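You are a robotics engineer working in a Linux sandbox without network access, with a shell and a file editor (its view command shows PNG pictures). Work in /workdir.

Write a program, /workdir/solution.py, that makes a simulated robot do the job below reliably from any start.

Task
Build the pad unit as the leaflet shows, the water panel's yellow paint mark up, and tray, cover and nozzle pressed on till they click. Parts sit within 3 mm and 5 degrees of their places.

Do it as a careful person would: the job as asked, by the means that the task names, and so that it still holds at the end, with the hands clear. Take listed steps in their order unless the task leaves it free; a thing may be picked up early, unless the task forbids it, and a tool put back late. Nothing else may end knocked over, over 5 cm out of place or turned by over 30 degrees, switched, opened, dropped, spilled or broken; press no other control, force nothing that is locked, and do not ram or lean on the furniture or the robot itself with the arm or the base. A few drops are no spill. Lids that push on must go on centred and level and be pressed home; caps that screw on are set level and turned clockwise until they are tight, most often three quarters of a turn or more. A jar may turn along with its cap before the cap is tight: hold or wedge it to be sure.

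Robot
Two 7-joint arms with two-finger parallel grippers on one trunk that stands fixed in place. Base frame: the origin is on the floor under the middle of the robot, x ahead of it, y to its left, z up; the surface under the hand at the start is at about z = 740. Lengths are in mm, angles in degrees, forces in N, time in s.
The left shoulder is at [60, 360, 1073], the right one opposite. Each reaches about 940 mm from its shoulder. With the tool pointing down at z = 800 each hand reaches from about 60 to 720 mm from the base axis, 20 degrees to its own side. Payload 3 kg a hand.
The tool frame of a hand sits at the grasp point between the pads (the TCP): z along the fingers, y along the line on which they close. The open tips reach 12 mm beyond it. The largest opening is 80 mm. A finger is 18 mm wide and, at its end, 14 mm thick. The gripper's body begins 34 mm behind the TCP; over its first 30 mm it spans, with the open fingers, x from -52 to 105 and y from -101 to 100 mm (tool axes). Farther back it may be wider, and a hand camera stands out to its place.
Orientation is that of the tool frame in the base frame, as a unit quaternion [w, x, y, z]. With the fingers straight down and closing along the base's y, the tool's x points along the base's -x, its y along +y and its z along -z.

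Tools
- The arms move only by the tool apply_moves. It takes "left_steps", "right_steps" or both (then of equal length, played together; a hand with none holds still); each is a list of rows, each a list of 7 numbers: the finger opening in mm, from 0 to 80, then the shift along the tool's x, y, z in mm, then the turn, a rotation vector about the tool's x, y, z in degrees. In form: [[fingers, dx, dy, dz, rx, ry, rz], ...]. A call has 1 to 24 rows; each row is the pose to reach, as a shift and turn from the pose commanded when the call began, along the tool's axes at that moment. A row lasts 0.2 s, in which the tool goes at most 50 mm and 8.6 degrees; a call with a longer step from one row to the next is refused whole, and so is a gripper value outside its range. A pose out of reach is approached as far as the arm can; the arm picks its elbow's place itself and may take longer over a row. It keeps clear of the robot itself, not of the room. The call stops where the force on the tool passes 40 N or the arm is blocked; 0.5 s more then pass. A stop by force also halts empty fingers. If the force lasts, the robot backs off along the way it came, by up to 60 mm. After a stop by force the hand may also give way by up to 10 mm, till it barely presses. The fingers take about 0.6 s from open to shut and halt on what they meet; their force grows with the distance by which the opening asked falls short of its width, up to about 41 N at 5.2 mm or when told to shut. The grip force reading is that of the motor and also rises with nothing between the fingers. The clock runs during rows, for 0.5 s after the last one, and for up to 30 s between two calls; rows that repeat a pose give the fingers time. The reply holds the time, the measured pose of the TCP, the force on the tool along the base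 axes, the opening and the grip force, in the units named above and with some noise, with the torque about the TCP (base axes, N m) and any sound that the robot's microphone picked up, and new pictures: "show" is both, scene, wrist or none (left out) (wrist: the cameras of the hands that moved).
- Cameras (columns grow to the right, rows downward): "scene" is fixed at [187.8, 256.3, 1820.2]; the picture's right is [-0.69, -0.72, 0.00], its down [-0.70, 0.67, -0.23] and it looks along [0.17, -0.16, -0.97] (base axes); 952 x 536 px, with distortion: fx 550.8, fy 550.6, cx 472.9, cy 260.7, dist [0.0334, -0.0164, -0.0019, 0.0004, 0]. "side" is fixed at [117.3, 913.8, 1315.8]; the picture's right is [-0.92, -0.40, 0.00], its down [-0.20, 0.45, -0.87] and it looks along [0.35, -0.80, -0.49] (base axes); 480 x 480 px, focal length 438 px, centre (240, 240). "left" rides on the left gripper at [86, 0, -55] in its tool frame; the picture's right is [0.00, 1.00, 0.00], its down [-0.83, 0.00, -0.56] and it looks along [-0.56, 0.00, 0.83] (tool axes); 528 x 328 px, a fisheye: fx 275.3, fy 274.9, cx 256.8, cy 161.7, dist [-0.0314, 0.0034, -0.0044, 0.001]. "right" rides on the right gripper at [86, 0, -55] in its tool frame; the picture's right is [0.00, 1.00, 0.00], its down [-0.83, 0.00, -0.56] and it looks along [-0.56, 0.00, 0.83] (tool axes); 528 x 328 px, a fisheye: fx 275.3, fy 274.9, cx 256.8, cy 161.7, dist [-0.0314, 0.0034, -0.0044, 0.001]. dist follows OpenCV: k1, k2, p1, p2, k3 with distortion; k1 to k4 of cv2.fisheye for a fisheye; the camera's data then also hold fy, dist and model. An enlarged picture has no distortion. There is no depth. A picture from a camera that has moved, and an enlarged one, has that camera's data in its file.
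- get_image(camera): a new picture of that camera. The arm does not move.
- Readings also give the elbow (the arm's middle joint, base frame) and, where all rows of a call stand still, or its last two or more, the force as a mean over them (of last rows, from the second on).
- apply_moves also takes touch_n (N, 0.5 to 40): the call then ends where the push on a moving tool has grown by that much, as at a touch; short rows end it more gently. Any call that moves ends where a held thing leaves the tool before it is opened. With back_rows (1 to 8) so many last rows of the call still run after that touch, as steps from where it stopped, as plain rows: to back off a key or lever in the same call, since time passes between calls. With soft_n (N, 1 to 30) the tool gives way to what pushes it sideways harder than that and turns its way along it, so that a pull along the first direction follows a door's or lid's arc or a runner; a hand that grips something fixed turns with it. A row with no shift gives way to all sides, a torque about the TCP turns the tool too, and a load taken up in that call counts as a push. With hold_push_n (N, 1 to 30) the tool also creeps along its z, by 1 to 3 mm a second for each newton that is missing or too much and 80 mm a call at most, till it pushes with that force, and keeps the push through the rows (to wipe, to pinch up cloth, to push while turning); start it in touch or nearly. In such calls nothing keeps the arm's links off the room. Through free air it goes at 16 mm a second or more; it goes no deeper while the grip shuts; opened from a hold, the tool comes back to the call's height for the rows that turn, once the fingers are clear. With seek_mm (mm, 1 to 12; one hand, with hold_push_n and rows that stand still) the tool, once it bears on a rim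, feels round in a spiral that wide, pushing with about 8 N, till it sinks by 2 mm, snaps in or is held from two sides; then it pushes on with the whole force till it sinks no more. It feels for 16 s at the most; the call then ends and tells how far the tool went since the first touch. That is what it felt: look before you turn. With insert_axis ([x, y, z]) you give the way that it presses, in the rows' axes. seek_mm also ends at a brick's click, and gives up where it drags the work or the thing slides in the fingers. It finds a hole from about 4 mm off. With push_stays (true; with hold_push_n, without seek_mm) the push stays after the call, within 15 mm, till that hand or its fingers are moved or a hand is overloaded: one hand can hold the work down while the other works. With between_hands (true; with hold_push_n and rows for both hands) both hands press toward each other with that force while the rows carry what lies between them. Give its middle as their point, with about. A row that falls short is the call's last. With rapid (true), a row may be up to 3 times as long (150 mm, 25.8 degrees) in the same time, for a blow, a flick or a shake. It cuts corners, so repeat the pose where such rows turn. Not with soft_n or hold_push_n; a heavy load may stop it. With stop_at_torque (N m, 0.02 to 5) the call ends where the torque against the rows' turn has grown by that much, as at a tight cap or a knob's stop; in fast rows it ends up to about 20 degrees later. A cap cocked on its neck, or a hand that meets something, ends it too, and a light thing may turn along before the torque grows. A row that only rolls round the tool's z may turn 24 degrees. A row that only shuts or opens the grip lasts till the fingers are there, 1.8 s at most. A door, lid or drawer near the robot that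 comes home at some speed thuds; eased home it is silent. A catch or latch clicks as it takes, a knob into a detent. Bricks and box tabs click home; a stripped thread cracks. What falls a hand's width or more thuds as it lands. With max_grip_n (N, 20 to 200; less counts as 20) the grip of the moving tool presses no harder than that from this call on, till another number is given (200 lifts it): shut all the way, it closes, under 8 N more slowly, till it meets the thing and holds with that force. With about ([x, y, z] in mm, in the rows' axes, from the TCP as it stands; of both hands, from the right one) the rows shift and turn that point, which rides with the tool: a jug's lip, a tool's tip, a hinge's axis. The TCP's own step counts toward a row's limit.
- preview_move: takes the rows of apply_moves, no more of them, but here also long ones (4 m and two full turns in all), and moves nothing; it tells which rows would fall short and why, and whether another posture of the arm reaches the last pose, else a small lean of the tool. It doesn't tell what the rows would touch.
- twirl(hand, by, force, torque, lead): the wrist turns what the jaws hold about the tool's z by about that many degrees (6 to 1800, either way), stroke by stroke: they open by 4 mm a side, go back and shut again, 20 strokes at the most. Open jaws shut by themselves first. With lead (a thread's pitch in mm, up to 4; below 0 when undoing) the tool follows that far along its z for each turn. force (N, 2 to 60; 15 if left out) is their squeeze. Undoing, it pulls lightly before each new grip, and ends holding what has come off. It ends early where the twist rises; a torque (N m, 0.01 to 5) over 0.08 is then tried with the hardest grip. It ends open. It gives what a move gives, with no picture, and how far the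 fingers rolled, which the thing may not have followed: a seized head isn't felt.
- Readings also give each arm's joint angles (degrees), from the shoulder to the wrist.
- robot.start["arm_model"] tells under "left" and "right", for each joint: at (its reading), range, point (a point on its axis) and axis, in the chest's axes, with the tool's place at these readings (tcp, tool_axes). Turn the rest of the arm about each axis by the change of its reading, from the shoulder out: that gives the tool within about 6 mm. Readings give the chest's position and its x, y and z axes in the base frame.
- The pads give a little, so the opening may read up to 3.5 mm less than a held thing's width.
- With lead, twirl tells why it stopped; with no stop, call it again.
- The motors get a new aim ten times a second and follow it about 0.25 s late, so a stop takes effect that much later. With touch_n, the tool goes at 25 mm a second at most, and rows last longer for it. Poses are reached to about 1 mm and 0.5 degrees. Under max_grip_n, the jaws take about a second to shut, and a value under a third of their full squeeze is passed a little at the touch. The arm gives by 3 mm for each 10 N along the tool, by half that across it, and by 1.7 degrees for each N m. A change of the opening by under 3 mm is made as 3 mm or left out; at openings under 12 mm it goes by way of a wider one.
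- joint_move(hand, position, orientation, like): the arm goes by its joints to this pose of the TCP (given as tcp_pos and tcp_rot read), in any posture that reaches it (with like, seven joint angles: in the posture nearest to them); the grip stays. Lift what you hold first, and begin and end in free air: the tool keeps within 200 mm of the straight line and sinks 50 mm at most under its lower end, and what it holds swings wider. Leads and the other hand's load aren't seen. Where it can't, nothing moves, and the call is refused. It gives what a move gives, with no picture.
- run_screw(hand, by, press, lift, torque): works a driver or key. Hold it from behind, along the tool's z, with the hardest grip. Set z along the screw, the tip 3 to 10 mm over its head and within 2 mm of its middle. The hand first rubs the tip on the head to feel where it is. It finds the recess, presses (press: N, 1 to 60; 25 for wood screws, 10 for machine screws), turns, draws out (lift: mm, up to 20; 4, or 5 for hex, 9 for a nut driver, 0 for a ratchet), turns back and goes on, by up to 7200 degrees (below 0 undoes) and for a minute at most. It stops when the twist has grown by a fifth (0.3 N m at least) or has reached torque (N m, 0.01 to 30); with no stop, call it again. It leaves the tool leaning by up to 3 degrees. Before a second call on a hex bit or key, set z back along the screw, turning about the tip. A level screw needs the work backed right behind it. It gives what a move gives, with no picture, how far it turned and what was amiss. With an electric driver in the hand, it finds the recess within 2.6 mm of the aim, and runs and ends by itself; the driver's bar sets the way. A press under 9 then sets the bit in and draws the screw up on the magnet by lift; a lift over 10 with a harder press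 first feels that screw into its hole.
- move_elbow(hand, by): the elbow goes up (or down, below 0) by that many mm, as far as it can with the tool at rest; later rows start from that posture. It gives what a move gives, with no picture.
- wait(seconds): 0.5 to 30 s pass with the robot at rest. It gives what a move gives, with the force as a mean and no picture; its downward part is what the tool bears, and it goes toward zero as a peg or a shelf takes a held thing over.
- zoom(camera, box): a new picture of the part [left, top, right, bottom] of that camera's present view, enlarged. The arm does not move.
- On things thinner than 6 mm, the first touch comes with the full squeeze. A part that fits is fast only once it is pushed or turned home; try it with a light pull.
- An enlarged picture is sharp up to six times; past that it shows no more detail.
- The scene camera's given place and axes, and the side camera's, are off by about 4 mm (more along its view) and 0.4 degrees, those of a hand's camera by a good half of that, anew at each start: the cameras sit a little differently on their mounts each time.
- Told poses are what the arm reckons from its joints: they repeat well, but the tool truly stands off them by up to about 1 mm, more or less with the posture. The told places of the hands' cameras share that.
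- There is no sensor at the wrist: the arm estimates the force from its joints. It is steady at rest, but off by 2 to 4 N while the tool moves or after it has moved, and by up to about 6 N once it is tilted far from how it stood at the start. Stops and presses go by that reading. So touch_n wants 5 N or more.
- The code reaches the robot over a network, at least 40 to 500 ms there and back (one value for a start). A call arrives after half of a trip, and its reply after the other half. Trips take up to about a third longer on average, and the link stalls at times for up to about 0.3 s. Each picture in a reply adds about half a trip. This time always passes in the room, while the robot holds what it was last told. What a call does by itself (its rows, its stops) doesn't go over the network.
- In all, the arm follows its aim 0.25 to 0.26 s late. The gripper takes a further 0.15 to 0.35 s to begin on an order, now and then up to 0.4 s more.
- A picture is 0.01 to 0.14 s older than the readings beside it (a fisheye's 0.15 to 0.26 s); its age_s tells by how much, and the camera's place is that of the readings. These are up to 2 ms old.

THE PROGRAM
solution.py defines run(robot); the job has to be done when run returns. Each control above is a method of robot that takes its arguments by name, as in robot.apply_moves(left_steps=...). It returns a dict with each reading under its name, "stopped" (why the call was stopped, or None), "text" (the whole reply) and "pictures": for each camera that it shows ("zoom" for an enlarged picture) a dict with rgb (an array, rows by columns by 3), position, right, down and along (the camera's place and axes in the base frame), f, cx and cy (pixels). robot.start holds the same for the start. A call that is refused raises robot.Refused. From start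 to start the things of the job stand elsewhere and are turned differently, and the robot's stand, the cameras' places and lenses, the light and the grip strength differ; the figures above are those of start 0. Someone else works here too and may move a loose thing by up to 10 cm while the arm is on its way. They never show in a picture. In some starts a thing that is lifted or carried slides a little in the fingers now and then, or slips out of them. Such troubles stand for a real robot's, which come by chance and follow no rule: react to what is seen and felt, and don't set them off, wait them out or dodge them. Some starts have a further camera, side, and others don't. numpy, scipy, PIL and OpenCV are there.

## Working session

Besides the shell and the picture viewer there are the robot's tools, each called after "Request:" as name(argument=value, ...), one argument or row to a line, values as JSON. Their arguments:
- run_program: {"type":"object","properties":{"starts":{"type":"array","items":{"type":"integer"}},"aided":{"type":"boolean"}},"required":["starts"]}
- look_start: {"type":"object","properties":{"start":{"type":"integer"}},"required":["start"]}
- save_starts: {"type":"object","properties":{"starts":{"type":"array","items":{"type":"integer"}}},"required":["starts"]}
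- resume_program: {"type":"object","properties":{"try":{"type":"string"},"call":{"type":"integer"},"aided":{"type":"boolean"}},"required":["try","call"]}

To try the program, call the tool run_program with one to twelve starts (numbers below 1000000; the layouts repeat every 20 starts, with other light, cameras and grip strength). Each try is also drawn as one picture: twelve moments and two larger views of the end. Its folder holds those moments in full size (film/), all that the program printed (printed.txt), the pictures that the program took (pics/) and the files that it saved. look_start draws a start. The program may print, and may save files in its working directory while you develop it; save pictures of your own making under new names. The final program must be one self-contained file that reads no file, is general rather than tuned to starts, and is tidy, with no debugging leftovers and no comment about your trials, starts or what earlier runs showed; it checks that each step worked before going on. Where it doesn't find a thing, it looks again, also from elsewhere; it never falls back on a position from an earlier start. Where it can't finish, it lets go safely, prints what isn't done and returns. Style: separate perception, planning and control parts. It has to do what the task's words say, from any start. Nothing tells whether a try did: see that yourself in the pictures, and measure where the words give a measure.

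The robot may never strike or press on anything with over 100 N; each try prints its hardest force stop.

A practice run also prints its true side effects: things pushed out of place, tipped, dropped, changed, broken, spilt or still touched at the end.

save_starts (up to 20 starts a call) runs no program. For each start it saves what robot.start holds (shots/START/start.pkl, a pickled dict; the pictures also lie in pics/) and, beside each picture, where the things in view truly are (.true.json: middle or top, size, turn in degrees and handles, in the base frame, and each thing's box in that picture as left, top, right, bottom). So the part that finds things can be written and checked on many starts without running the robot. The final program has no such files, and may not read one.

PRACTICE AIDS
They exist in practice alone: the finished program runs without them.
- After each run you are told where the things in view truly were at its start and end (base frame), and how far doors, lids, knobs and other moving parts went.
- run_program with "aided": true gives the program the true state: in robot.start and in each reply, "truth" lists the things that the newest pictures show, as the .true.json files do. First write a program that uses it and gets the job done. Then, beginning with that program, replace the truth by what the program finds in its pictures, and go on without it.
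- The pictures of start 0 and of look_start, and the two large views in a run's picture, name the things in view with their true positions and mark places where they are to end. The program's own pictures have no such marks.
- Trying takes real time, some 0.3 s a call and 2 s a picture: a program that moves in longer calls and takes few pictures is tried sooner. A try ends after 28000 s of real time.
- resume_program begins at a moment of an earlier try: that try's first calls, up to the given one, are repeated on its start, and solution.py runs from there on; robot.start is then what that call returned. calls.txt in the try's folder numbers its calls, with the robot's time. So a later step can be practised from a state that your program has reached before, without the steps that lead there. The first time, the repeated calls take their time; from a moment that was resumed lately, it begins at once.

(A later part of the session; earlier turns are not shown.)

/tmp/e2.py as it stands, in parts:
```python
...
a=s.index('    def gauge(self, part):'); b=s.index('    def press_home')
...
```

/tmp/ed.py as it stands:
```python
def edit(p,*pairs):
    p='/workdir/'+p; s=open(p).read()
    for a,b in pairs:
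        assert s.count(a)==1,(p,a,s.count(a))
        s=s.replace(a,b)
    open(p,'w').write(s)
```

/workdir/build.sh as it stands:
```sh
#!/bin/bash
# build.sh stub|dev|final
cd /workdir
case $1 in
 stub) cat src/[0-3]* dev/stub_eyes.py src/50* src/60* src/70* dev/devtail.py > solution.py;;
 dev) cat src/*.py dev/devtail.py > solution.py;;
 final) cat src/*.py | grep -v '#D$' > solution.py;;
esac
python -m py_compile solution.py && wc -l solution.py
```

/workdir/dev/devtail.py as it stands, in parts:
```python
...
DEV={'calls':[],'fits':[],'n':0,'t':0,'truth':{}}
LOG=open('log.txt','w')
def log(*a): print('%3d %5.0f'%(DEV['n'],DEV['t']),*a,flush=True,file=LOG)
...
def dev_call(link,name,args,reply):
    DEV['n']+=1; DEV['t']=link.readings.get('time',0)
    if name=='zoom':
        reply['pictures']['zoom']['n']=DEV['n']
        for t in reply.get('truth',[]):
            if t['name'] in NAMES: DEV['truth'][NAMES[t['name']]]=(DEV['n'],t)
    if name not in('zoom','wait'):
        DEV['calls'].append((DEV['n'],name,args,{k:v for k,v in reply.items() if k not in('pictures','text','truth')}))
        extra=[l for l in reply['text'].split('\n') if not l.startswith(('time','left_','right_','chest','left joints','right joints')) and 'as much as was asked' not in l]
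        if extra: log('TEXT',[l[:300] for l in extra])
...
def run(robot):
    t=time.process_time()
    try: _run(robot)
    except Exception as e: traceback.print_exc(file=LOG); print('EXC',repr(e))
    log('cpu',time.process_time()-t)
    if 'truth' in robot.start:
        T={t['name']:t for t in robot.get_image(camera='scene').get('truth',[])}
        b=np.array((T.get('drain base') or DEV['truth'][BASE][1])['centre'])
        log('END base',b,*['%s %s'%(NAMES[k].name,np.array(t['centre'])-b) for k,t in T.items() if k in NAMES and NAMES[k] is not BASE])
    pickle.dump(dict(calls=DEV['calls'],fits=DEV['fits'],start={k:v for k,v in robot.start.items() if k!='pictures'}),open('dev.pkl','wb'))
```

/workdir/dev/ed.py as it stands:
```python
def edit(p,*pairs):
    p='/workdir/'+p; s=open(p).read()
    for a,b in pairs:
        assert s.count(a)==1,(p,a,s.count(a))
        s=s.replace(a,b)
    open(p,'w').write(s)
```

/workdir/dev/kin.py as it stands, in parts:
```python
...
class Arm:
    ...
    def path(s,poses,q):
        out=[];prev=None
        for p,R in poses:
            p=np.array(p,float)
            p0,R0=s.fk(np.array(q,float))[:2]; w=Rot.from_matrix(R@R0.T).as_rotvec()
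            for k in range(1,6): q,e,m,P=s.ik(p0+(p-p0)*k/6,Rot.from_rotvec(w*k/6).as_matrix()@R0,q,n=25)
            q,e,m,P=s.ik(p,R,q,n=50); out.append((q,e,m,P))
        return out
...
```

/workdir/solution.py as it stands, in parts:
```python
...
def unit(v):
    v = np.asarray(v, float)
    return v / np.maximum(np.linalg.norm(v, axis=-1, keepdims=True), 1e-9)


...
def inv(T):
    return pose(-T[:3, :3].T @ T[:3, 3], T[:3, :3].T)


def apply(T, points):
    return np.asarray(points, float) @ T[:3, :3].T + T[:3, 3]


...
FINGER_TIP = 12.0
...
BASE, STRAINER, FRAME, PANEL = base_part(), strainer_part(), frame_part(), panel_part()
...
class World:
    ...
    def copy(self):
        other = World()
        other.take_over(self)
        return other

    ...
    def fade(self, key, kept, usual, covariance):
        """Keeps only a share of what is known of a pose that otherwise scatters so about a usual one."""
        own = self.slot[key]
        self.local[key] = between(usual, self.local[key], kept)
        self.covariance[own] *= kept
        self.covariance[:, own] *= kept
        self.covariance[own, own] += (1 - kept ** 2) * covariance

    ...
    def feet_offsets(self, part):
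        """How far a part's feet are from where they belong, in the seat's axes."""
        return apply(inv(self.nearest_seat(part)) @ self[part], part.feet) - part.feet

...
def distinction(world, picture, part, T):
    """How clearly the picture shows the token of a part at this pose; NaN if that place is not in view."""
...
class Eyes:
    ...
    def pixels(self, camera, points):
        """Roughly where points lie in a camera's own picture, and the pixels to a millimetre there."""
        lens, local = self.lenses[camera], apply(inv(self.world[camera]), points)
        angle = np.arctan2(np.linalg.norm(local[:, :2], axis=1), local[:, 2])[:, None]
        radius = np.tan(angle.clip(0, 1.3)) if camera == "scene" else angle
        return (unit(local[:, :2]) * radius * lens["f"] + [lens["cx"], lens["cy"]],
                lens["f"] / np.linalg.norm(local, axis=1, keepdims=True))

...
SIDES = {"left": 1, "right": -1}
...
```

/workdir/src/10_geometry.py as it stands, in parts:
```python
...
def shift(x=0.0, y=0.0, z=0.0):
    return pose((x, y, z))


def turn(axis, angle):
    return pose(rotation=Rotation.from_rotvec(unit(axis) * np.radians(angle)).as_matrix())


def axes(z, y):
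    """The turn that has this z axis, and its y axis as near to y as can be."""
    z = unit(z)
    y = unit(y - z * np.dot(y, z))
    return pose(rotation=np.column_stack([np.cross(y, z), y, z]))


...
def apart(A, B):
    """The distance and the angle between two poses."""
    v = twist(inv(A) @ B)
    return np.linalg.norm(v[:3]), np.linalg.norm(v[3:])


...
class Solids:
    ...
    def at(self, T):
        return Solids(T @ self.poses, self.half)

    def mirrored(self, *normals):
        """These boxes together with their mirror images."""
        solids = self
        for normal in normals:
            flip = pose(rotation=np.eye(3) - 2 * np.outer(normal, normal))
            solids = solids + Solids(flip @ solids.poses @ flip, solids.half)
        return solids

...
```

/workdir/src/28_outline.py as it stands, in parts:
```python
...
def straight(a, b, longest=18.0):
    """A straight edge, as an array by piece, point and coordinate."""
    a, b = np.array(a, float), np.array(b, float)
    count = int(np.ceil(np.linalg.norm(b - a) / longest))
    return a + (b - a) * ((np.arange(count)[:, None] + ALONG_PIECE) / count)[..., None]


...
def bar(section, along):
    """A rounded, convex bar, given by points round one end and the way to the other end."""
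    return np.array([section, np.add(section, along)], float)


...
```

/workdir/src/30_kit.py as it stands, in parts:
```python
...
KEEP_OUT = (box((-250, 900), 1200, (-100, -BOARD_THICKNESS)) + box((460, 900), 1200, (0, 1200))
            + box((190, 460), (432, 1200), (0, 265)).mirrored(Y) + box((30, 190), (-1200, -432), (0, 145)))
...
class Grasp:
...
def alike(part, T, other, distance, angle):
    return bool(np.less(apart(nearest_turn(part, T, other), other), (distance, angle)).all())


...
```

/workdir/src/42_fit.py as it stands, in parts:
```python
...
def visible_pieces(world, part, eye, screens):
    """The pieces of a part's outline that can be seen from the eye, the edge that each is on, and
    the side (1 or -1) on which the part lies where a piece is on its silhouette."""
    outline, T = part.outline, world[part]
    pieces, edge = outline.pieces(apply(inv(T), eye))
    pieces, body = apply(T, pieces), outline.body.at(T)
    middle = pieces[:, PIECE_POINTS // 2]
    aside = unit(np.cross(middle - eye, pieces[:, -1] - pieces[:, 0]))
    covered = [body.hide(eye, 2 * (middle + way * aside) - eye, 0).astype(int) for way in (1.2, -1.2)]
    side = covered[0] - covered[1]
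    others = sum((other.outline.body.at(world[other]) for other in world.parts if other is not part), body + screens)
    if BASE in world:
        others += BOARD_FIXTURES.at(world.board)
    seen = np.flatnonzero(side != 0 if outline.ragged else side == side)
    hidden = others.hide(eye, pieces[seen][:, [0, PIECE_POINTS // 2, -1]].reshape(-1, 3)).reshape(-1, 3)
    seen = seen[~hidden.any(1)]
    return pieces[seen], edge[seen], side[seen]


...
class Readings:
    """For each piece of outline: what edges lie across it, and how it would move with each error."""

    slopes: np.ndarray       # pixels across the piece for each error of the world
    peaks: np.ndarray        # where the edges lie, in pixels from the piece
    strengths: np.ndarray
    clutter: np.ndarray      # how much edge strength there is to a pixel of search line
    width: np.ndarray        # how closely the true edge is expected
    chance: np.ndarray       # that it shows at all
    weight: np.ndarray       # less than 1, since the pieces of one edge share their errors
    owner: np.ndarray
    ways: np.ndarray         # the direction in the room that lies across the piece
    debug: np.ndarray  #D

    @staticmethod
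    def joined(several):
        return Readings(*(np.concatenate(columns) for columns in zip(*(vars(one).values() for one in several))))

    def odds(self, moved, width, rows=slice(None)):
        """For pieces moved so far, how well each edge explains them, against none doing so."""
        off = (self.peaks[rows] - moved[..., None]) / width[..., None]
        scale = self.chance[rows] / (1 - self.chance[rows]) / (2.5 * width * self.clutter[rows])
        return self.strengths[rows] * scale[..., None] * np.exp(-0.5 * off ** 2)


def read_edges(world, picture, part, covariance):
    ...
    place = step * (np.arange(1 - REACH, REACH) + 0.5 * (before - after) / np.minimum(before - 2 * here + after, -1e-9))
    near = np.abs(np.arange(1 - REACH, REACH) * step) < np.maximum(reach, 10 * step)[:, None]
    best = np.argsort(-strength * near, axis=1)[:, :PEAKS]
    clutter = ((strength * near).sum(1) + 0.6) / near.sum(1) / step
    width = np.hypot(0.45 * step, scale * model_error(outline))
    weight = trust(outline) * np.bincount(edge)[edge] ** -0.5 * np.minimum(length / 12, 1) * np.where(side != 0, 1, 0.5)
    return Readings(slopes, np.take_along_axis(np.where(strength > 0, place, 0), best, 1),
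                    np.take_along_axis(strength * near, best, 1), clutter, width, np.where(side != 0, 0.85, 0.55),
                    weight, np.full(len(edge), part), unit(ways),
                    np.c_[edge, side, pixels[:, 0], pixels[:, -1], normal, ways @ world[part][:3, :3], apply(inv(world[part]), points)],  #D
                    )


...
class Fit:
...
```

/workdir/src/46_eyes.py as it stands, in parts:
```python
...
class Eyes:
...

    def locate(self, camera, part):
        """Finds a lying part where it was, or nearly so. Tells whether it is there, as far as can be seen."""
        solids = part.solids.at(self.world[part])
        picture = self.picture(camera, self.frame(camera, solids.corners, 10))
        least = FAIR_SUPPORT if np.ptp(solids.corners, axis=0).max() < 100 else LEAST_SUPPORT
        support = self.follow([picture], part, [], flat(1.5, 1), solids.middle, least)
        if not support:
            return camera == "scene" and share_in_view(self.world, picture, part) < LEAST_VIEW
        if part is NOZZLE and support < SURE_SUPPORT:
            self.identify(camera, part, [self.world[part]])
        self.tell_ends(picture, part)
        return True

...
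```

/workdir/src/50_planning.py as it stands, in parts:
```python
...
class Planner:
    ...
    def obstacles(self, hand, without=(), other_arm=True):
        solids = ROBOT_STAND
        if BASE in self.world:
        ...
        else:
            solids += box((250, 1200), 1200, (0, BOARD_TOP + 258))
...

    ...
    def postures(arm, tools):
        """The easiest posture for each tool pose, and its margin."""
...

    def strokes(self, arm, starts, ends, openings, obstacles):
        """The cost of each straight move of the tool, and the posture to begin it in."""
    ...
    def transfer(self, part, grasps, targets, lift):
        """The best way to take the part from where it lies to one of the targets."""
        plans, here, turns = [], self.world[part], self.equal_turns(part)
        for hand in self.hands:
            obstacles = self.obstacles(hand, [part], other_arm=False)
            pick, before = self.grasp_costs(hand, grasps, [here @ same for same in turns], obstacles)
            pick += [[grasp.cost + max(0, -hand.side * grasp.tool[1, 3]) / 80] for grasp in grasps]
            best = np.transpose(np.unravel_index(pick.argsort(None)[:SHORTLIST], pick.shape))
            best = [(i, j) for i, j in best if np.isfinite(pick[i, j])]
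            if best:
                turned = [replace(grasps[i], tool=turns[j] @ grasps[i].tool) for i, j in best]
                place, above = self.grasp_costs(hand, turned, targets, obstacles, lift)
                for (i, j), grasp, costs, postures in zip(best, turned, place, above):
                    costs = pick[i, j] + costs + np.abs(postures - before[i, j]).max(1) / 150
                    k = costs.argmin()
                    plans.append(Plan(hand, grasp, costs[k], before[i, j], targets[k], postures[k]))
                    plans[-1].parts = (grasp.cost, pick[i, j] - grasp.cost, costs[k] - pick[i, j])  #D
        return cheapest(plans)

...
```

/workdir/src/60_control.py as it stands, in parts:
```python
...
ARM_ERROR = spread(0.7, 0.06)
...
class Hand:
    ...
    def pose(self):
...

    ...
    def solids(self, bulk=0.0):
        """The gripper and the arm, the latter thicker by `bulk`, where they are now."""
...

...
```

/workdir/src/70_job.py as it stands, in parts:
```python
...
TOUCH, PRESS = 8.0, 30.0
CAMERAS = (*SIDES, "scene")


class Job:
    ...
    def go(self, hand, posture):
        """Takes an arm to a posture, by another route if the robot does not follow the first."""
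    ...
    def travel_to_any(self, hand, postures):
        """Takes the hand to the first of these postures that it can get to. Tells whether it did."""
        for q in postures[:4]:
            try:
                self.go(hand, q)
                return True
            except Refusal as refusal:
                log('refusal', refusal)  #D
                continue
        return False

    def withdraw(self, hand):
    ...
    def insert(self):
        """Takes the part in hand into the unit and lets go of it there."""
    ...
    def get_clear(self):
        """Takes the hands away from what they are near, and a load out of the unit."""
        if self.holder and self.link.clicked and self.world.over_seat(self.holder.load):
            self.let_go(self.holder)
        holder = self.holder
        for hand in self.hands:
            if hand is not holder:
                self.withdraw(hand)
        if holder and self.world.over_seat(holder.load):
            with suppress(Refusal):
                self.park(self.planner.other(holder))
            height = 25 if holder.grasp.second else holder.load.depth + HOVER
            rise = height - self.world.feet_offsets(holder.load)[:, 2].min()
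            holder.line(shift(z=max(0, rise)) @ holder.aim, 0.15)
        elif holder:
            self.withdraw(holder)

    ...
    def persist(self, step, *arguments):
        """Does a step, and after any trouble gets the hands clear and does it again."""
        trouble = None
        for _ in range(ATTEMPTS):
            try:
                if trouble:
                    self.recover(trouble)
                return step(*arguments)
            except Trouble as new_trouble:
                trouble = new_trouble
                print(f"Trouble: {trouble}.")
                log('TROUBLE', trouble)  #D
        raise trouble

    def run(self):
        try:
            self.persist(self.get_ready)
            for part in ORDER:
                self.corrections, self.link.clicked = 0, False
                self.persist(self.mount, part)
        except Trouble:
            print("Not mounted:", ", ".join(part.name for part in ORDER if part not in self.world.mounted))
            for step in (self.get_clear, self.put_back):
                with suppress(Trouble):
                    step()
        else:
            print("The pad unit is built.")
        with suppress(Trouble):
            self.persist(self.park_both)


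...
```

```bash
cd /workdir && export OMP_NUM_THREADS=1 && python - <<'E'
import sys; sys.path.insert(0,'dev')
from ed import edit
edit('dev/devtail.py',("'left joints','right joints')","'left joints','right joints','stops so far')"),
 ("b=np.array((T.get('drain base') or DEV['truth'][BASE][1])['centre'])","b=np.array((T.get('drain base') or DEV['truth'].get(BASE,(0,dict(centre=[0,0,0])))[1])['centre'])"))
edit('src/42_fit.py',('''    debug: np.ndarray  #D
''',''),('''                    weight, np.full(len(edge), part), unit(ways),
                    np.c_[edge, side, pixels[:, 0], pixels[:, -1], normal, ways @ world[part][:3, :3], apply(inv(world[part]), points)],  #D
                    )''','''                    weight, np.full(len(edge), part), unit(ways))'''),
('''    seen = np.flatnonzero(side != 0 if outline.ragged else side == side)''','''    seen = np.flatnonzero(side) if outline.ragged else np.arange(len(side))'''))
edit('src/70_job.py',('''            try:
                self.go(hand, q)
                return True
            except Refusal as refusal:
                log('refusal', refusal)  #D
                continue
''','''            with suppress(Refusal):
                self.go(hand, q)
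                return True
'''),('''            except Trouble as new_trouble:
''','''            except MISHAPS as new_trouble:
                if not isinstance(new_trouble, Trouble): traceback.print_exc(file=LOG)  #D
'''),('''        except Trouble:
            print("Not mounted:"''','''        except MISHAPS:
            print("Not mounted:"'''),('''                with suppress(Trouble):
                    step()''','''                with suppress(*MISHAPS):
                    step()'''),('''        with suppress(Trouble):
            self.persist(self.park_both)''','''        with suppress(*MISHAPS):
            self.persist(self.park_both)'''),
('''CAMERAS = (*SIDES, "scene")
''','''CAMERAS = (*SIDES, "scene")
MISHAPS = (Trouble, ValueError, LookupError)      # the last two come of a picture with too little in it
'''))
E
./build.sh final; awk 'length>120{print FILENAME":"FNR": "length": "$0}' src/*.py | grep -v '#D$'; python -m pyflakes solution.py 2>&1 | head; python -m vulture solution.py 2>&1 | head -3
```

```text
2396 solution.py
src/29_shapes.py:48: 132:             bar([(23.5, 0, 22), (25.8, 0, 21.8), (28.6, 0, 11), (28.7, 0, 4), (28, 0, 1), (26.5, 0, -0.8), (21, 0, -1)], 121.5 * Y)]
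src/29_shapes.py:58: 122:     edges = (mirrored([straight((x, y, -z), (x, y, z), 36)], X, Y) + mirrored([straight((x, -y, z), (x, y, z), 36)], X, Z)
src/29_shapes.py:72: 121:     corner = (chain((22, 112, -0.3), (22, 126.6, -0.3), (22.5, 126.8, -38.5), (22.5, 120.2, -38.5), (22.7, 120.2, -49.7),
src/30_kit.py:118: 121:     return Part("frame", solids, frame_outline(), (shift(-135, 0, 28.4) @ turn(Y, 90),), shift(z=46), foot=(28, 135, -1),
src/42_fit.py:134: 121:         response = (profile[:, 2:, 0] - profile[:, :-2, 0]).clip(*np.where(side > 0, [[0], [9]], [[-9], [0]])[..., None])
src/42_fit.py:192: 124:     evidence = readings.weight @ np.log((1 + total) * (1 - readings.chance)) + (np.linalg.slogdet(shrink)[1] - surprise) / 2
src/42_fit.py:236: 122:     fits, start = [], Fit(world.copy(), dict.fromkeys(parts, 0.0), 0.0, np.zeros(len(world.covariance)), world.covariance)
src/46_eyes.py:98: 124:                 if camera == "scene" and any(other is part and alike(part, place, T, 20, 181) for other, T in self.mirages):
src/46_eyes.py:101: 127:                 trials.append((np.nan_to_num(distinction(result.world, picture, part, place)), support, result.world, picture))
src/50_planning.py:48: 124:     grasps = [Grasp(pose(rim) @ axes(-side * X, Y) @ turn(Y, tilt) @ shift(9 * side, 0, -FINGER_TIP) @ turn(Z, flip), 0, 44)
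src/50_planning.py:64: 123:             solids += self.world.solids((*without, hand.load)) + sum(self.world.taken_plots, KEEP_OUT).at(self.world.board)
src/50_planning.py:160: 125:                 cost[:, 0] += self.strokes(hand.arm, tools, onward @ tools, openings, self.obstacles(hand, [part], False))[0]
src/50_planning.py:239: 123:         offsets = [shift(x, y * hand.side, z) for x, y in (*itertools.product((0, -90, -180), (0, 140)), (60, 0), (0, -70))
src/60_control.py:41: 125:                 self.world.fade(f"{side} tool", np.exp(-np.abs(posture - self.postures[side]).max() / 70), pose(), ARM_ERROR)
src/70_job.py:288: 125:         return self.link.clicked or self.world.feet_offsets(part)[:, 2].max() < min(12 if part.clicks else 7, part.depth - 3)
python3.13: No module named pyflakes
python3.13: No module named vulture
```

```bash
cd /workdir && export OMP_NUM_THREADS=1 && python - <<'E'
import sys; sys.path.insert(0,'dev')
from ed import edit
edit('src/29_shapes.py',('''            bar([(23.5, 0, 22), (25.8, 0, 21.8), (28.6, 0, 11), (28.7, 0, 4), (28, 0, 1), (26.5, 0, -0.8), (21, 0, -1)], 121.5 * Y)]''',
'''            bar([(23.5, 0, 22), (25.8, 0, 21.8), (28.6, 0, 11), (28.7, 0, 4), (28, 0, 1), (26.5, 0, -0.8), (21, 0, -1)],
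                121.5 * Y)]'''),
('''    edges = (mirrored([straight((x, y, -z), (x, y, z), 36)], X, Y) + mirrored([straight((x, -y, z), (x, y, z), 36)], X, Z)
''','''    edges = (mirrored([straight((x, y, -z), (x, y, z), 36)], X, Y)
             + mirrored([straight((x, -y, z), (x, y, z), 36)], X, Z)
'''),
('''(22.5, 120.2, -38.5), (22.7, 120.2, -49.7),
                    (22.7, 0, -49.7))''','''(22.5, 120.2, -38.5),
                    (22.7, 120.2, -49.7), (22.7, 0, -49.7))'''))
edit('src/30_kit.py',('''shift(z=46), foot=(28, 135, -1),
                depth=60,''','''shift(z=46),
                foot=(28, 135, -1), depth=60,'''))
edit('src/42_fit.py',('''        response = (profile[:, 2:, 0] - profile[:, :-2, 0]).clip(*np.where(side > 0, [[0], [9]], [[-9], [0]])[..., None])
        response = contrast = np.abs(response) / step * max(1.2, 1.1 * np.median(scale)) * 0.3''',
'''        rise = np.maximum((profile[:, 2:, 0] - profile[:, :-2, 0]) * side[:, None], 0)
        response = contrast = rise / step * max(1.2, 1.1 * np.median(scale)) * 0.3'''),
('''    evidence = readings.weight @ np.log((1 + total) * (1 - readings.chance)) + (np.linalg.slogdet(shrink)[1] - surprise) / 2
''','''    evidence = (readings.weight @ np.log((1 + total) * (1 - readings.chance))
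                + (np.linalg.slogdet(shrink)[1] - surprise) / 2)
'''),
('''    fits, start = [], Fit(world.copy(), dict.fromkeys(parts, 0.0), 0.0, np.zeros(len(world.covariance)), world.covariance)
''','''    start = Fit(world.copy(), dict.fromkeys(parts, 0.0), 0.0, np.zeros(len(world.covariance)), world.covariance)
    fits = []
'''))
edit('src/46_eyes.py',('''                if camera == "scene" and any(other is part and alike(part, place, T, 20, 181) for other, T in self.mirages):
''','''                if camera == "scene" and self.is_mirage(part, place):
'''),
('''                trials.append((np.nan_to_num(distinction(result.world, picture, part, place)), support, result.world, picture))
''','''                token = np.nan_to_num(distinction(result.world, picture, part, place))
                trials.append((token, support, result.world, picture))
'''),
('''    def locate(self, camera, part):''','''    def is_mirage(self, part, place):
        return any(other is part and apart(place, T)[0] < 20 for other, T in self.mirages)

    def locate(self, camera, part):'''))
edit('src/50_planning.py',('''    grasps = [Grasp(pose(rim) @ axes(-side * X, Y) @ turn(Y, tilt) @ shift(9 * side, 0, -FINGER_TIP) @ turn(Z, flip), 0, 44)
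''','''    beside = shift(9 * side, 0, -FINGER_TIP)
    grasps = [Grasp(pose(rim) @ axes(-side * X, Y) @ turn(Y, tilt) @ beside @ turn(Z, flip), 0, 44)
'''),
('''            solids += self.world.solids((*without, hand.load)) + sum(self.world.taken_plots, KEEP_OUT).at(self.world.board)
''','''            solids += self.world.solids((*without, hand.load))
            solids += sum(self.world.taken_plots, KEEP_OUT).at(self.world.board)
'''),
('''                cost[:, 0] += self.strokes(hand.arm, tools, onward @ tools, openings, self.obstacles(hand, [part], False))[0]
''','''                obstacles = self.obstacles(hand, [part], other_arm=False)
                cost[:, 0] += self.strokes(hand.arm, tools, onward @ tools, openings, obstacles)[0]
'''),
('''        offsets = [shift(x, y * hand.side, z) for x, y in (*itertools.product((0, -90, -180), (0, 140)), (60, 0), (0, -70))
                   for z in (0, 60, 140, 240, 340)]
''','''        sideways = (*itertools.product((0, -90, -180), (0, 140)), (60, 0), (0, -70))
        offsets = [shift(x, y * hand.side, z) for x, y in sideways for z in (0, 60, 140, 240, 340)]
'''))
edit('src/60_control.py',('''                self.world.fade(f"{side} tool", np.exp(-np.abs(posture - self.postures[side]).max() / 70), pose(), ARM_ERROR)
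''','''                kept = np.exp(-np.abs(posture - self.postures[side]).max() / 70)
                self.world.fade(f"{side} tool", kept, pose(), ARM_ERROR)
'''))
edit('src/70_job.py',('''        return self.link.clicked or self.world.feet_offsets(part)[:, 2].max() < min(12 if part.clicks else 7, part.depth - 3)
''','''        limit = min(12 if part.clicks else 7, part.depth - 3)
        return self.link.clicked or self.world.feet_offsets(part)[:, 2].max() < limit
'''))
E
./build.sh final; awk 'length>120{print FILENAME":"FNR": "length": "$0}' solution.py
cat > dev/unused.py <<'E'
import ast,re,collections
src=open('/workdir/solution.py').read(); t=ast.parse(src)
uses=collections.Counter()
for n in ast.walk(t):
    if isinstance(n,ast.Name) and isinstance(n.ctx,ast.Load): uses[n.id]+=1
    if isinstance(n,ast.Attribute) and isinstance(n.ctx,ast.Load): uses[n.attr]+=1
    if isinstance(n,ast.keyword): uses[n.arg]+=0
for n in ast.walk(t):
    if isinstance(n,(ast.FunctionDef,ast.ClassDef)) and not uses[n.name] and not n.name.startswith('__'): print('unused def',n.name)
    if isinstance(n,ast.Attribute) and isinstance(n.ctx,ast.Store) and not uses[n.attr]: print('unused attr',n.attr)
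    if isinstance(n,ast.alias) and not uses[n.asname or n.name]: print('unused import',n.name)
    if isinstance(n,ast.FunctionDef):
        loc={m.id for m in ast.walk(n) if isinstance(m,ast.Name) and isinstance(m.ctx,ast.Store)}|{a.arg for a in n.args.args}
        used={m.id for m in ast.walk(n) if isinstance(m,ast.Name) and isinstance(m.ctx,ast.Load)}
        if loc-used-{'_','self'}: print('unused local',n.name,loc-used-{'_','self'})
for n in t.body:
    if isinstance(n,ast.Assign):
        for m in ast.walk(n.targets[0]):
            if isinstance(m,ast.Name) and not uses[m.id]: print('unused const',m.id)
import builtins
defined={m.id for m in ast.walk(t) if isinstance(m,ast.Name) and isinstance(m.ctx,ast.Store)}|{m.arg for m in ast.walk(t) if isinstance(m,ast.arg)}|{m.name for m in ast.walk(t) if isinstance(m,(ast.FunctionDef,ast.ClassDef,ast.ExceptHandler))}|{m.asname or m.name for m in ast.walk(t) if isinstance(m,ast.alias)}|set(dir(builtins))
print('undefined',{m.id for m in ast.walk(t) if isinstance(m,ast.Name)}-defined)
E
python dev/unused.py; grep -n "DEV\|dev_\|log(" solution.py; sed -n 1,84p src/10_geometry.py; cat src/28_outline.py | head -70
```

```text
2409 solution.py
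undefined set()
863:        red, green, blue = np.moveaxis(cv2.GaussianBlur(np.log(self.levels), (0, 0), blur), -1, 0)
868:        grey = cv2.GaussianBlur(np.log(self.levels).mean(2), (0, 0), max(0.7, 0.25 * scale))
1020:    evidence = (readings.weight @ np.log((1 + total) * (1 - readings.chance))
# ==================================================================================================
# Geometry. Poses are 4 x 4 matrices, lengths are in mm and angles in degrees.
# ==================================================================================================

X, Y, Z = np.eye(3)


def unit(v):
    v = np.asarray(v, float)
    return v / np.maximum(np.linalg.norm(v, axis=-1, keepdims=True), 1e-9)


def pose(position=(0, 0, 0), rotation=np.eye(3)):
    T = np.eye(4)
    T[:3, :3], T[:3, 3] = rotation, position
    return T


def shift(x=0.0, y=0.0, z=0.0):
    return pose((x, y, z))


def turn(axis, angle):
    return pose(rotation=Rotation.from_rotvec(unit(axis) * np.radians(angle)).as_matrix())


def axes(z, y):
    """The turn that has this z axis, and its y axis as near to y as can be."""
    z = unit(z)
    y = unit(y - z * np.dot(y, z))
    return pose(rotation=np.column_stack([np.cross(y, z), y, z]))


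def inv(T):
    return pose(-T[:3, :3].T @ T[:3, 3], T[:3, :3].T)


def apply(T, points):
    return np.asarray(points, float) @ T[:3, :3].T + T[:3, 3]


def twist(T):
    """The shift and the rotation vector of a pose, as six numbers."""
    return np.r_[T[:3, 3], Rotation.from_matrix(T[:3, :3]).as_rotvec(degrees=True)]


def from_twist(v):
    return pose(v[:3], Rotation.from_rotvec(v[3:], degrees=True).as_matrix())


def apart(A, B):
    """The distance and the angle between two poses."""
    v = twist(inv(A) @ B)
    return np.linalg.norm(v[:3]), np.linalg.norm(v[3:])


def between(A, B, fraction):
    return A @ from_twist(twist(inv(A) @ B) * fraction)


def angle_between(a, b):
    return np.degrees(np.arccos(np.clip(unit(a) @ unit(b), -1, 1)))


def direction(heading, elevation=0.0):
    h, e = np.radians([heading, elevation])
    return np.array([np.cos(h) * np.cos(e), np.sin(h) * np.cos(e), np.sin(e)])


def span(limits):
    """A pair of limits; a single number stands for minus and plus that."""
    return np.array(sorted(limits) if np.ndim(limits) else (-limits, limits), float)


def spread(mm, degrees):
    """The covariance of a pose; each of the two is one number or three, in the pose's own axes."""
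    return np.diag(np.r_[np.broadcast_to(mm, 3), np.broadcast_to(degrees, 3)].astype(float) ** 2)


def flat(mm, degrees):
    """The covariance of a thing that may have slid on what it stands on."""
    return spread(np.r_[np.broadcast_to(mm, 2), 0], (0, 0, degrees))


# ==================================================================================================
# Outlines: the edges by which a thing is known in a picture, cut into short pieces
# ==================================================================================================

PIECE_POINTS = 12
ALONG_PIECE = np.linspace(0.05, 0.95, PIECE_POINTS)


def straight(a, b, longest=18.0):
    """A straight edge, as an array by piece, point and coordinate."""
    a, b = np.array(a, float), np.array(b, float)
    count = int(np.ceil(np.linalg.norm(b - a) / longest))
    return a + (b - a) * ((np.arange(count)[:, None] + ALONG_PIECE) / count)[..., None]


def chain(*corners):
    return [straight(a, b) for a, b in zip(corners, corners[1:])]


def circle(radius, z, y=0.0, count=10):
    angle = 2 * np.pi * (np.arange(count)[:, None] + ALONG_PIECE) / count
    return np.stack([radius * np.cos(angle), y + radius * np.sin(angle), z + 0 * angle], 2)


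def mirrored(edges, *normals):
    for normal in normals:
        edges = edges + [edge * (1 - 2 * normal) for edge in edges]
    return edges


def bar(section, along):
    """A rounded, convex bar, given by points round one end and the way to the other end."""
    return np.array([section, np.add(section, along)], float)


def barrel(radius, low, high, top_radius=None):
    return np.array([circle(r, z, count=4).reshape(-1, 3) for r, z in ((radius, low), (top_radius or radius, high))])


def colour(light=9, warm=9, green=9, rough=9):
    """Limits of how much lighter, warmer and greener than the board's wood a thing is, and how patterned."""
    return np.array([span(limits) for limits in (light, warm, green, rough)])


@dataclass
class Outline:
    body: Solids          # what blocks the view
    edges: list
    bars: list = ()       # rounded stretches, whose edges depend on the view
    colour: np.ndarray = None
    tone: int = 0         # whether it is darker (-1) or lighter (1) than what is usually behind it
    ragged: bool = False  # known by its pattern, not by sharp edges
    token: tuple = ()     # lines across what tells its ends apart, and the tint that changes along them
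    reversal: np.ndarray = None   # what turns it end for end
    reversible: bool = False      # the same end for end, but for that token

    def pieces(self, eye):
        """All pieces as seen from a point in the thing's own axes, and the edge that each is on."""
        edges = list(self.edges)
        for first, last in self.bars:
            along = unit((last - first).mean(0))
            across = unit(np.cross(along, first.mean(0) - eye))
            depth = (first - eye) @ np.cross(across, along)
            bearing = (first - eye) @ across / depth.clip(1e-3)
            for n in (bearing.argmin(), bearing.argmax()) if depth.min() > 0 else ():
                edges.append(straight(first[n], last[n], np.clip(np.linalg.norm(last[n] - first[n]) / 3, 6, 18)))
        return np.concatenate(edges), np.repeat(np.arange(len(edges)), [len(edge) for edge in edges])
```

```bash
cd /workdir && ./build.sh dev
```

```text
2495 solution.py
```

Request:
run_program(
  starts=[44,90,91,92,93,94,95,96,97,98,99,100],
  aided=true,
)

```text
start 44: the program ran to its end; ended at 795 s after 602 calls; force stops 0; side effects: none; picture: runs/035_start44/film.png
truly, at the start (base frame, mm): drain strainer middle [528.0, -350.0, 764.0], turned 52.0 degrees; short pad frame middle [479.0, 207.0, 780.0], turned -90.0 degrees; small water panel middle [480.0, -430.0, 878.0], turned -28.0 degrees; black water tray middle [378.0, -150.0, 777.0], turned 97.0 degrees; splash cover middle [505.0, 207.0, 765.0], turned 0.0 degrees; feed nozzle middle [466.0, -132.0, 762.0], turned 87.0 degrees; drain base middle [540.0, -115.0, 804.0], turned -90.0 degrees; pad kit board middle [480.0, -70.0, 761.0], turned -90.0 degrees
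truly, at the end (base frame, mm): drain strainer middle [541.0, -115.0, 770.0], turned 83.0 degrees; short pad frame middle [540.0, -114.0, 933.0], turned -90.0 degrees; small water panel middle [539.0, -114.0, 938.0], turned -90.0 degrees; black water tray middle [540.0, -114.0, 1065.0], turned -90.0 degrees; splash cover middle [540.0, -114.0, 1096.0], turned -90.0 degrees; feed nozzle middle [540.0, -114.0, 1117.0], turned 89.0 degrees
Trouble: the panel did not sit well.
Trouble: the fingers met something on the way to a part.
Trouble: the nozzle slipped out of the fingers.
Trouble: the nozzle slipped out of the fingers.
The pad unit is built.

start 90: the program ran to its end; ended at 430 s after 347 calls; force stops 0; side effects: none; picture: runs/035_start90/film.png
truly, at the start (base frame, mm): drain strainer middle [514.0, -214.0, 764.0], turned 37.0 degrees; short pad frame middle [579.0, 307.0, 780.0], turned -90.0 degrees; small water panel middle [580.0, -330.0, 878.0], turned -32.0 degrees; black water tray middle [480.0, -15.0, 777.0], turned -90.0 degrees; splash cover middle [605.0, 307.0, 765.0], turned 0.0 degrees; feed nozzle middle [600.0, -259.0, 762.0], turned -70.0 degrees; drain base middle [640.0, -15.0, 804.0], turned -90.0 degrees; pad kit board middle [580.0, 30.0, 761.0], turned -90.0 degrees; pad leaflet middle [944.0, 179.0, 873.0], turned -74.0 degrees; red plug middle [674.0, 488.0, 747.0], turned -90.0 degrees
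truly, at the end (base frame, mm): drain strainer middle [640.0, -14.0, 770.0], turned 91.0 degrees; short pad frame middle [641.0, -14.0, 933.0], turned -90.0 degrees; small water panel middle [641.0, -14.0, 938.0], turned -90.0 degrees; black water tray middle [559.0, -8.0, 781.0], turned -88.0 degrees; splash cover middle [605.0, 307.0, 765.0], turned 0.0 degrees; feed nozzle middle [600.0, -259.0, 762.0], turned -70.0 degrees
Trouble: the tray slipped out of the fingers.
Trouble: there is no room to set the tray upright.
Trouble: there is no room to set the tray upright.
Trouble: there is no room to set the tray upright.
Trouble: there is no room to set the tray upright.
Trouble: there is no room to set the tray upright.
Trouble: there is no room to set the tray upright.
Trouble: there is no room to set the tray upright.
Not mounted: tray, cover, nozzle

start 91: the program ran to its end; ended at 903 s after 565 calls; force stops 0; side effects: none; picture: runs/035_start91/film.png
truly, at the start (base frame, mm): drain strainer middle [349.0, -269.0, 764.0], turned 159.0 degrees; short pad frame middle [429.0, 307.0, 780.0], turned -90.0 degrees; small water panel middle [430.0, -330.0, 878.0], turned -41.0 degrees; black water tray middle [330.0, -15.0, 777.0], turned -90.0 degrees; splash cover middle [455.0, 307.0, 765.0], turned 0.0 degrees; feed nozzle middle [374.0, -218.0, 762.0], turned 16.0 degrees; blue work t-shirt middle [658.0, -508.0, 788.0], its own corners (two of the hem, then the upper outer ends) [[649.0, -415.0, 749.0], [677.0, -519.0, 746.0], [528.0, -428.0, 756.0], [717.0, -439.0, 745.0]], the middle of its top edge [625.0, -617.0, 749.0], 12% lying open; white laundry tote middle [635.0, -516.0, 777.0], turned -180.0 degrees; pad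 leaflet middle [781.0, 225.0, 873.0], turned -93.0 degrees; drain base middle [490.0, -15.0, 804.0], turned -90.0 degrees; pad kit board middle [430.0, 30.0, 761.0], turned -90.0 degrees
truly, at the end (base frame, mm): drain strainer middle [490.0, -14.0, 770.0], turned -138.0 degrees; short pad frame middle [490.0, -13.0, 933.0], turned -90.0 degrees; small water panel middle [491.0, -14.0, 938.0], turned 90.0 degrees; black water tray middle [490.0, -13.0, 1065.0], turned -90.0 degrees; splash cover middle [490.0, -13.0, 1096.0], turned -90.0 degrees; feed nozzle middle [490.0, -13.0, 1117.0], turned 89.0 degrees
Trouble: the strainer slipped out of the fingers.
Trouble: the panel did not sit well.
The pad unit is built.

start 92: the program ran to its end; ended at 522 s after 433 calls; force stops 0; side effects: none; picture: runs/035_start92/film.png
truly, at the start (base frame, mm): drain strainer middle [308.0, -264.0, 764.0], turned 61.0 degrees; short pad frame middle [429.0, 257.0, 780.0], turned -90.0 degrees; small water panel middle [430.0, -380.0, 878.0], turned -33.0 degrees; black water tray middle [330.0, -65.0, 777.0], turned -90.0 degrees; splash cover middle [455.0, 257.0, 765.0], turned 0.0 degrees; feed nozzle middle [462.0, -297.0, 762.0], turned 7.0 degrees; pad leaflet middle [803.0, 135.0, 873.0], turned -96.0 degrees; drain base middle [490.0, -65.0, 804.0], turned -90.0 degrees; blue work t-shirt middle [658.0, -558.0, 788.0], its own corners (two of the hem, then the upper outer ends) [[649.0, -465.0, 749.0], [677.0, -568.0, 746.0], [528.0, -477.0, 756.0], [717.0, -489.0, 745.0]], the middle of its top edge [626.0, -667.0, 749.0], 12% lying open; pad kit board middle [430.0, -20.0, 761.0], turned -90.0 degrees; white laundry tote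 middle [635.0, -566.0, 777.0], turned -180.0 degrees
truly, at the end (base frame, mm): drain strainer middle [490.0, -65.0, 770.0], turned 103.0 degrees; short pad frame middle [490.0, -64.0, 933.0], turned -90.0 degrees; small water panel middle [489.0, -65.0, 938.0], turned -90.0 degrees; black water tray middle [490.0, -64.0, 1065.0], turned -90.0 degrees; splash cover middle [490.0, -64.0, 1096.0], turned -90.0 degrees; feed nozzle middle [490.0, -64.0, 1117.0], turned 90.0 degrees
The pad unit is built.

start 93: the program ran to its end; ended at 718 s after 525 calls; force stops 0; side effects: none; picture: runs/035_start93/film.png
truly, at the start (base frame, mm): drain strainer middle [321.0, -253.0, 764.0], turned 105.0 degrees; short pad frame middle [429.0, 307.0, 780.0], turned -90.0 degrees; small water panel middle [430.0, -330.0, 878.0], turned -36.0 degrees; black water tray middle [326.0, -59.0, 777.0], turned -71.0 degrees; splash cover middle [455.0, 307.0, 765.0], turned 0.0 degrees; feed nozzle middle [460.0, -272.0, 762.0], turned 175.0 degrees; drain base middle [490.0, -15.0, 804.0], turned -90.0 degrees; pad leaflet middle [788.0, 200.0, 873.0], turned -79.0 degrees; pad kit board middle [430.0, 30.0, 761.0], turned -90.0 degrees; blue work t-shirt middle [658.0, -508.0, 788.0], its own corners (two of the hem, then the upper outer ends) [[649.0, -415.0, 749.0], [677.0, -519.0, 746.0], [528.0, -428.0, 756.0], [717.0, -439.0, 745.0]], the middle of its top edge [625.0, -617.0, 749.0], 12% lying open; white laundry tote middle [635.0, -516.0, 777.0], turned -180.0 degrees
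truly, at the end (base frame, mm): drain strainer middle [490.0, -14.0, 770.0], turned 154.0 degrees; short pad frame middle [490.0, -13.0, 933.0], turned -90.0 degrees; small water panel middle [490.0, -14.0, 938.0], turned 90.0 degrees; black water tray middle [490.0, -13.0, 1065.0], turned -90.0 degrees; splash cover middle [490.0, -13.0, 1096.0], turned -90.0 degrees; feed nozzle middle [490.0, -13.0, 1117.0], turned 90.0 degrees
Trouble: the strainer is no longer where it was.
The pad unit is built.

start 94: the program ran to its end; ended at 632 s after 508 calls; force stops 0; side effects: none; picture: runs/035_start94/film.png
truly, at the start (base frame, mm): drain strainer middle [501.0, -175.0, 764.0], turned 177.0 degrees; short pad frame middle [529.0, 307.0, 780.0], turned -90.0 degrees; small water panel middle [530.0, -330.0, 878.0], turned -33.0 degrees; black water tray middle [414.0, -68.0, 777.0], turned -85.0 degrees; splash cover middle [555.0, 307.0, 765.0], turned 0.0 degrees; feed nozzle middle [574.0, -202.0, 762.0], turned -98.0 degrees; drain base middle [590.0, -15.0, 804.0], turned -90.0 degrees; pad kit board middle [530.0, 30.0, 761.0], turned -90.0 degrees; pad leaflet middle [909.0, 162.0, 873.0], turned -95.0 degrees
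truly, at the end (base frame, mm): drain strainer middle [591.0, -15.0, 770.0], turned 175.0 degrees; short pad frame middle [591.0, -14.0, 933.0], turned -90.0 degrees; small water panel middle [591.0, -14.0, 938.0], turned -90.0 degrees; black water tray middle [591.0, -14.0, 1065.0], turned -90.0 degrees; splash cover middle [591.0, -14.0, 1096.0], turned -90.0 degrees; feed nozzle middle [591.0, -14.0, 1117.0], turned 91.0 degrees
Trouble: the nozzle is no longer where it was.
The pad unit is built.

start 95: the program ran to its end; ended at 729 s after 450 calls; force stops 0; side effects: none; picture: runs/035_start95/film.png
truly, at the start (base frame, mm): drain strainer middle [408.0, -252.0, 764.0], turned -25.0 degrees; short pad frame middle [529.0, 257.0, 780.0], turned -90.0 degrees; small water panel middle [530.0, -380.0, 878.0], turned -32.0 degrees; black water tray middle [430.0, -65.0, 777.0], turned -90.0 degrees; splash cover middle [555.0, 257.0, 765.0], turned 0.0 degrees; feed nozzle middle [580.0, -328.0, 762.0], turned -147.0 degrees; pad leaflet middle [900.0, 159.0, 873.0], turned -84.0 degrees; drain base middle [590.0, -65.0, 804.0], turned -90.0 degrees; pad kit board middle [530.0, -20.0, 761.0], turned -90.0 degrees
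truly, at the end (base frame, mm): drain strainer middle [590.0, -65.0, 770.0], turned 18.0 degrees; short pad frame middle [591.0, -64.0, 933.0], turned -90.0 degrees; small water panel middle [590.0, -64.0, 938.0], turned -90.0 degrees; black water tray middle [591.0, -64.0, 1065.0], turned -90.0 degrees; splash cover middle [591.0, -64.0, 1096.0], turned -90.0 degrees; feed nozzle middle [591.0, -64.0, 1117.0], turned 90.0 degrees
Trouble: the fingers met something on the way to a part.
The pad unit is built.

start 96: the program ran to its end; ended at 716 s after 437 calls; force stops 0; side effects: none; picture: runs/035_start96/film.png
truly, at the start (base frame, mm): drain strainer middle [364.0, -120.0, 764.0], turned 161.0 degrees; short pad frame middle [429.0, 407.0, 780.0], turned -90.0 degrees; small water panel middle [430.0, -230.0, 878.0], turned -32.0 degrees; black water tray middle [330.0, 85.0, 777.0], turned -90.0 degrees; splash cover middle [455.0, 407.0, 765.0], turned 0.0 degrees; feed nozzle middle [457.0, -181.0, 762.0], turned 69.0 degrees; pad leaflet middle [767.0, 297.0, 873.0], turned -99.0 degrees; drain base middle [490.0, 85.0, 804.0], turned -90.0 degrees; pad kit board middle [430.0, 130.0, 761.0], turned -90.0 degrees; red plug middle [524.0, 588.0, 747.0], turned -90.0 degrees; red plug middle [524.0, 612.0, 747.0], turned -90.0 degrees; yellow plug middle [524.0, 635.0, 747.0], turned -90.0 degrees; red lead middle [681.0, 600.0, 743.0]
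truly, at the end (base frame, mm): drain strainer middle [490.0, 86.0, 770.0], turned -155.0 degrees; short pad frame middle [491.0, 85.0, 933.0], turned -90.0 degrees; small water panel middle [491.0, 84.0, 938.0], turned -90.0 degrees; black water tray middle [491.0, 85.0, 1065.0], turned -90.0 degrees; splash cover middle [491.0, 85.0, 1096.0], turned -90.0 degrees; feed nozzle middle [491.0, 85.0, 1117.0], turned 90.0 degrees
The pad unit is built.

start 97: the program ran to its end; ended at 898 s after 646 calls; force stops 0; side effects: none; picture: runs/035_start97/film.png
truly, at the start (base frame, mm): drain strainer middle [496.0, -321.0, 764.0], turned -108.0 degrees; short pad frame middle [579.0, 207.0, 780.0], turned -90.0 degrees; small water panel middle [580.0, -430.0, 878.0], turned -32.0 degrees; black water tray middle [475.0, -92.0, 777.0], turned -122.0 degrees; splash cover middle [605.0, 207.0, 765.0], turned 0.0 degrees; feed nozzle middle [617.0, -379.0, 762.0], turned -120.0 degrees; drain base middle [640.0, -115.0, 804.0], turned -90.0 degrees; pad kit board middle [580.0, -70.0, 761.0], turned -90.0 degrees; pad leaflet middle [901.0, 147.0, 873.0], turned -89.0 degrees
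truly, at the end (base frame, mm): drain strainer middle [639.0, -115.0, 770.0], turned -73.0 degrees; short pad frame middle [640.0, -115.0, 933.0], turned -90.0 degrees; small water panel middle [640.0, -115.0, 938.0], turned -90.0 degrees; black water tray middle [505.0, -90.0, 777.0], turned -103.0 degrees; splash cover middle [605.0, 207.0, 765.0], turned 0.0 degrees; feed nozzle middle [617.0, -379.0, 762.0], turned -120.0 degrees
Trouble: the strainer slipped out of the fingers.
Trouble: the strainer is no longer where it was.
Trouble: the tray slipped out of the fingers.
Trouble: the tray is no longer where it was.
Trouble: the tray is no longer where it was.
Trouble: the tray is no longer where it was.
Trouble: the tray is no longer where it was.
Trouble: the tray is no longer where it was.
Trouble: there is no room to set the tray upright.
Trouble: there is no room to set the tray upright.
Not mounted: tray, cover, nozzle

start 98: the program ran to its end; ended at 545 s after 434 calls; force stops 0; side effects: none; picture: runs/035_start98/film.png
truly, at the start (base frame, mm): drain strainer middle [484.0, -157.0, 764.0], turned -58.0 degrees; short pad frame middle [529.0, 357.0, 780.0], turned -90.0 degrees; small water panel middle [530.0, -280.0, 878.0], turned -31.0 degrees; black water tray middle [430.0, 35.0, 777.0], turned -90.0 degrees; splash cover middle [555.0, 357.0, 765.0], turned 0.0 degrees; feed nozzle middle [494.0, 8.0, 762.0], turned -71.0 degrees; blue work t-shirt middle [758.0, -458.0, 788.0], its own corners (two of the hem, then the upper outer ends) [[749.0, -365.0, 749.0], [777.0, -469.0, 746.0], [628.0, -378.0, 756.0], [817.0, -389.0, 745.0]], the middle of its top edge [725.0, -567.0, 749.0], 12% lying open; white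 laundry tote middle [735.0, -466.0, 777.0], turned -180.0 degrees; drain base middle [590.0, 35.0, 804.0], turned -90.0 degrees; pad kit board middle [530.0, 80.0, 761.0], turned -90.0 degrees
truly, at the end (base frame, mm): drain strainer middle [590.0, 35.0, 770.0], turned -4.0 degrees; short pad frame middle [590.0, 34.0, 933.0], turned -90.0 degrees; small water panel middle [590.0, 34.0, 938.0], turned -90.0 degrees; black water tray middle [590.0, 34.0, 1065.0], turned -90.0 degrees; splash cover middle [590.0, 34.0, 1096.0], turned -90.0 degrees; feed nozzle middle [590.0, 34.0, 1117.0], turned 83.0 degrees
The pad unit is built.

start 99: the program ran to its end; ended at 616 s after 445 calls; force stops 0; side effects: none; picture: runs/035_start99/film.png
truly, at the start (base frame, mm): drain strainer middle [359.0, -186.0, 764.0], turned 89.0 degrees; short pad frame middle [429.0, 307.0, 780.0], turned -90.0 degrees; small water panel middle [430.0, -330.0, 878.0], turned -59.0 degrees; black water tray middle [306.0, 0.0, 777.0], turned -68.0 degrees; splash cover middle [455.0, 307.0, 765.0], turned 0.0 degrees; feed nozzle middle [311.0, -198.0, 762.0], turned 95.0 degrees; drain base middle [490.0, -15.0, 804.0], turned -90.0 degrees; blue work t-shirt middle [658.0, -508.0, 788.0], its own corners (two of the hem, then the upper outer ends) [[649.0, -415.0, 749.0], [677.0, -519.0, 746.0], [528.0, -428.0, 756.0], [717.0, -439.0, 745.0]], the middle of its top edge [625.0, -617.0, 749.0], 12% lying open; pad leaflet middle [808.0, 156.0, 873.0], turned -97.0 degrees; pad kit board middle [430.0, 30.0, 761.0], turned -90.0 degrees; white laundry tote middle [635.0, -516.0, 777.0], turned -180.0 degrees
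truly, at the end (base frame, mm): drain strainer middle [490.0, -14.0, 770.0], turned 73.0 degrees; short pad frame middle [489.0, -16.0, 933.0], turned -90.0 degrees; small water panel middle [490.0, -17.0, 938.0], turned 90.0 degrees; black water tray middle [489.0, -16.0, 1065.0], turned -90.0 degrees; splash cover middle [489.0, -16.0, 1096.0], turned -90.0 degrees; feed nozzle middle [489.0, -16.0, 1117.0], turned 89.0 degrees
The pad unit is built.

start 100: the program ran to its end; ended at 669 s after 455 calls; force stops 0; side effects: none; picture: runs/035_start100/film.png
truly, at the start (base frame, mm): drain strainer middle [353.0, -117.0, 764.0], turned -45.0 degrees; short pad frame middle [429.0, 407.0, 780.0], turned -90.0 degrees; small water panel middle [430.0, -230.0, 878.0], turned -30.0 degrees; black water tray middle [323.0, 119.0, 777.0], turned 72.0 degrees; splash cover middle [455.0, 407.0, 765.0], turned 0.0 degrees; feed nozzle middle [475.0, -163.0, 762.0], turned -156.0 degrees; blue work t-shirt middle [658.0, -408.0, 788.0], its own corners (two of the hem, then the upper outer ends) [[649.0, -315.0, 749.0], [677.0, -418.0, 746.0], [528.0, -327.0, 756.0], [717.0, -339.0, 745.0]], the middle of its top edge [626.0, -517.0, 749.0], 12% lying open; drain base middle [490.0, 85.0, 804.0], turned -90.0 degrees; white laundry tote middle [635.0, -416.0, 777.0], turned -180.0 degrees; pad kit board middle [430.0, 130.0, 761.0], turned -90.0 degrees
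truly, at the end (base frame, mm): drain strainer middle [490.0, 86.0, 770.0], turned -14.0 degrees; short pad frame middle [490.0, 85.0, 933.0], turned -90.0 degrees; small water panel middle [490.0, 86.0, 938.0], turned 90.0 degrees; black water tray middle [490.0, 85.0, 1065.0], turned -90.0 degrees; splash cover middle [490.0, 85.0, 1096.0], turned -90.0 degrees; feed nozzle middle [491.0, 85.0, 1117.0], turned 90.0 degrees
The pad unit is built.
```

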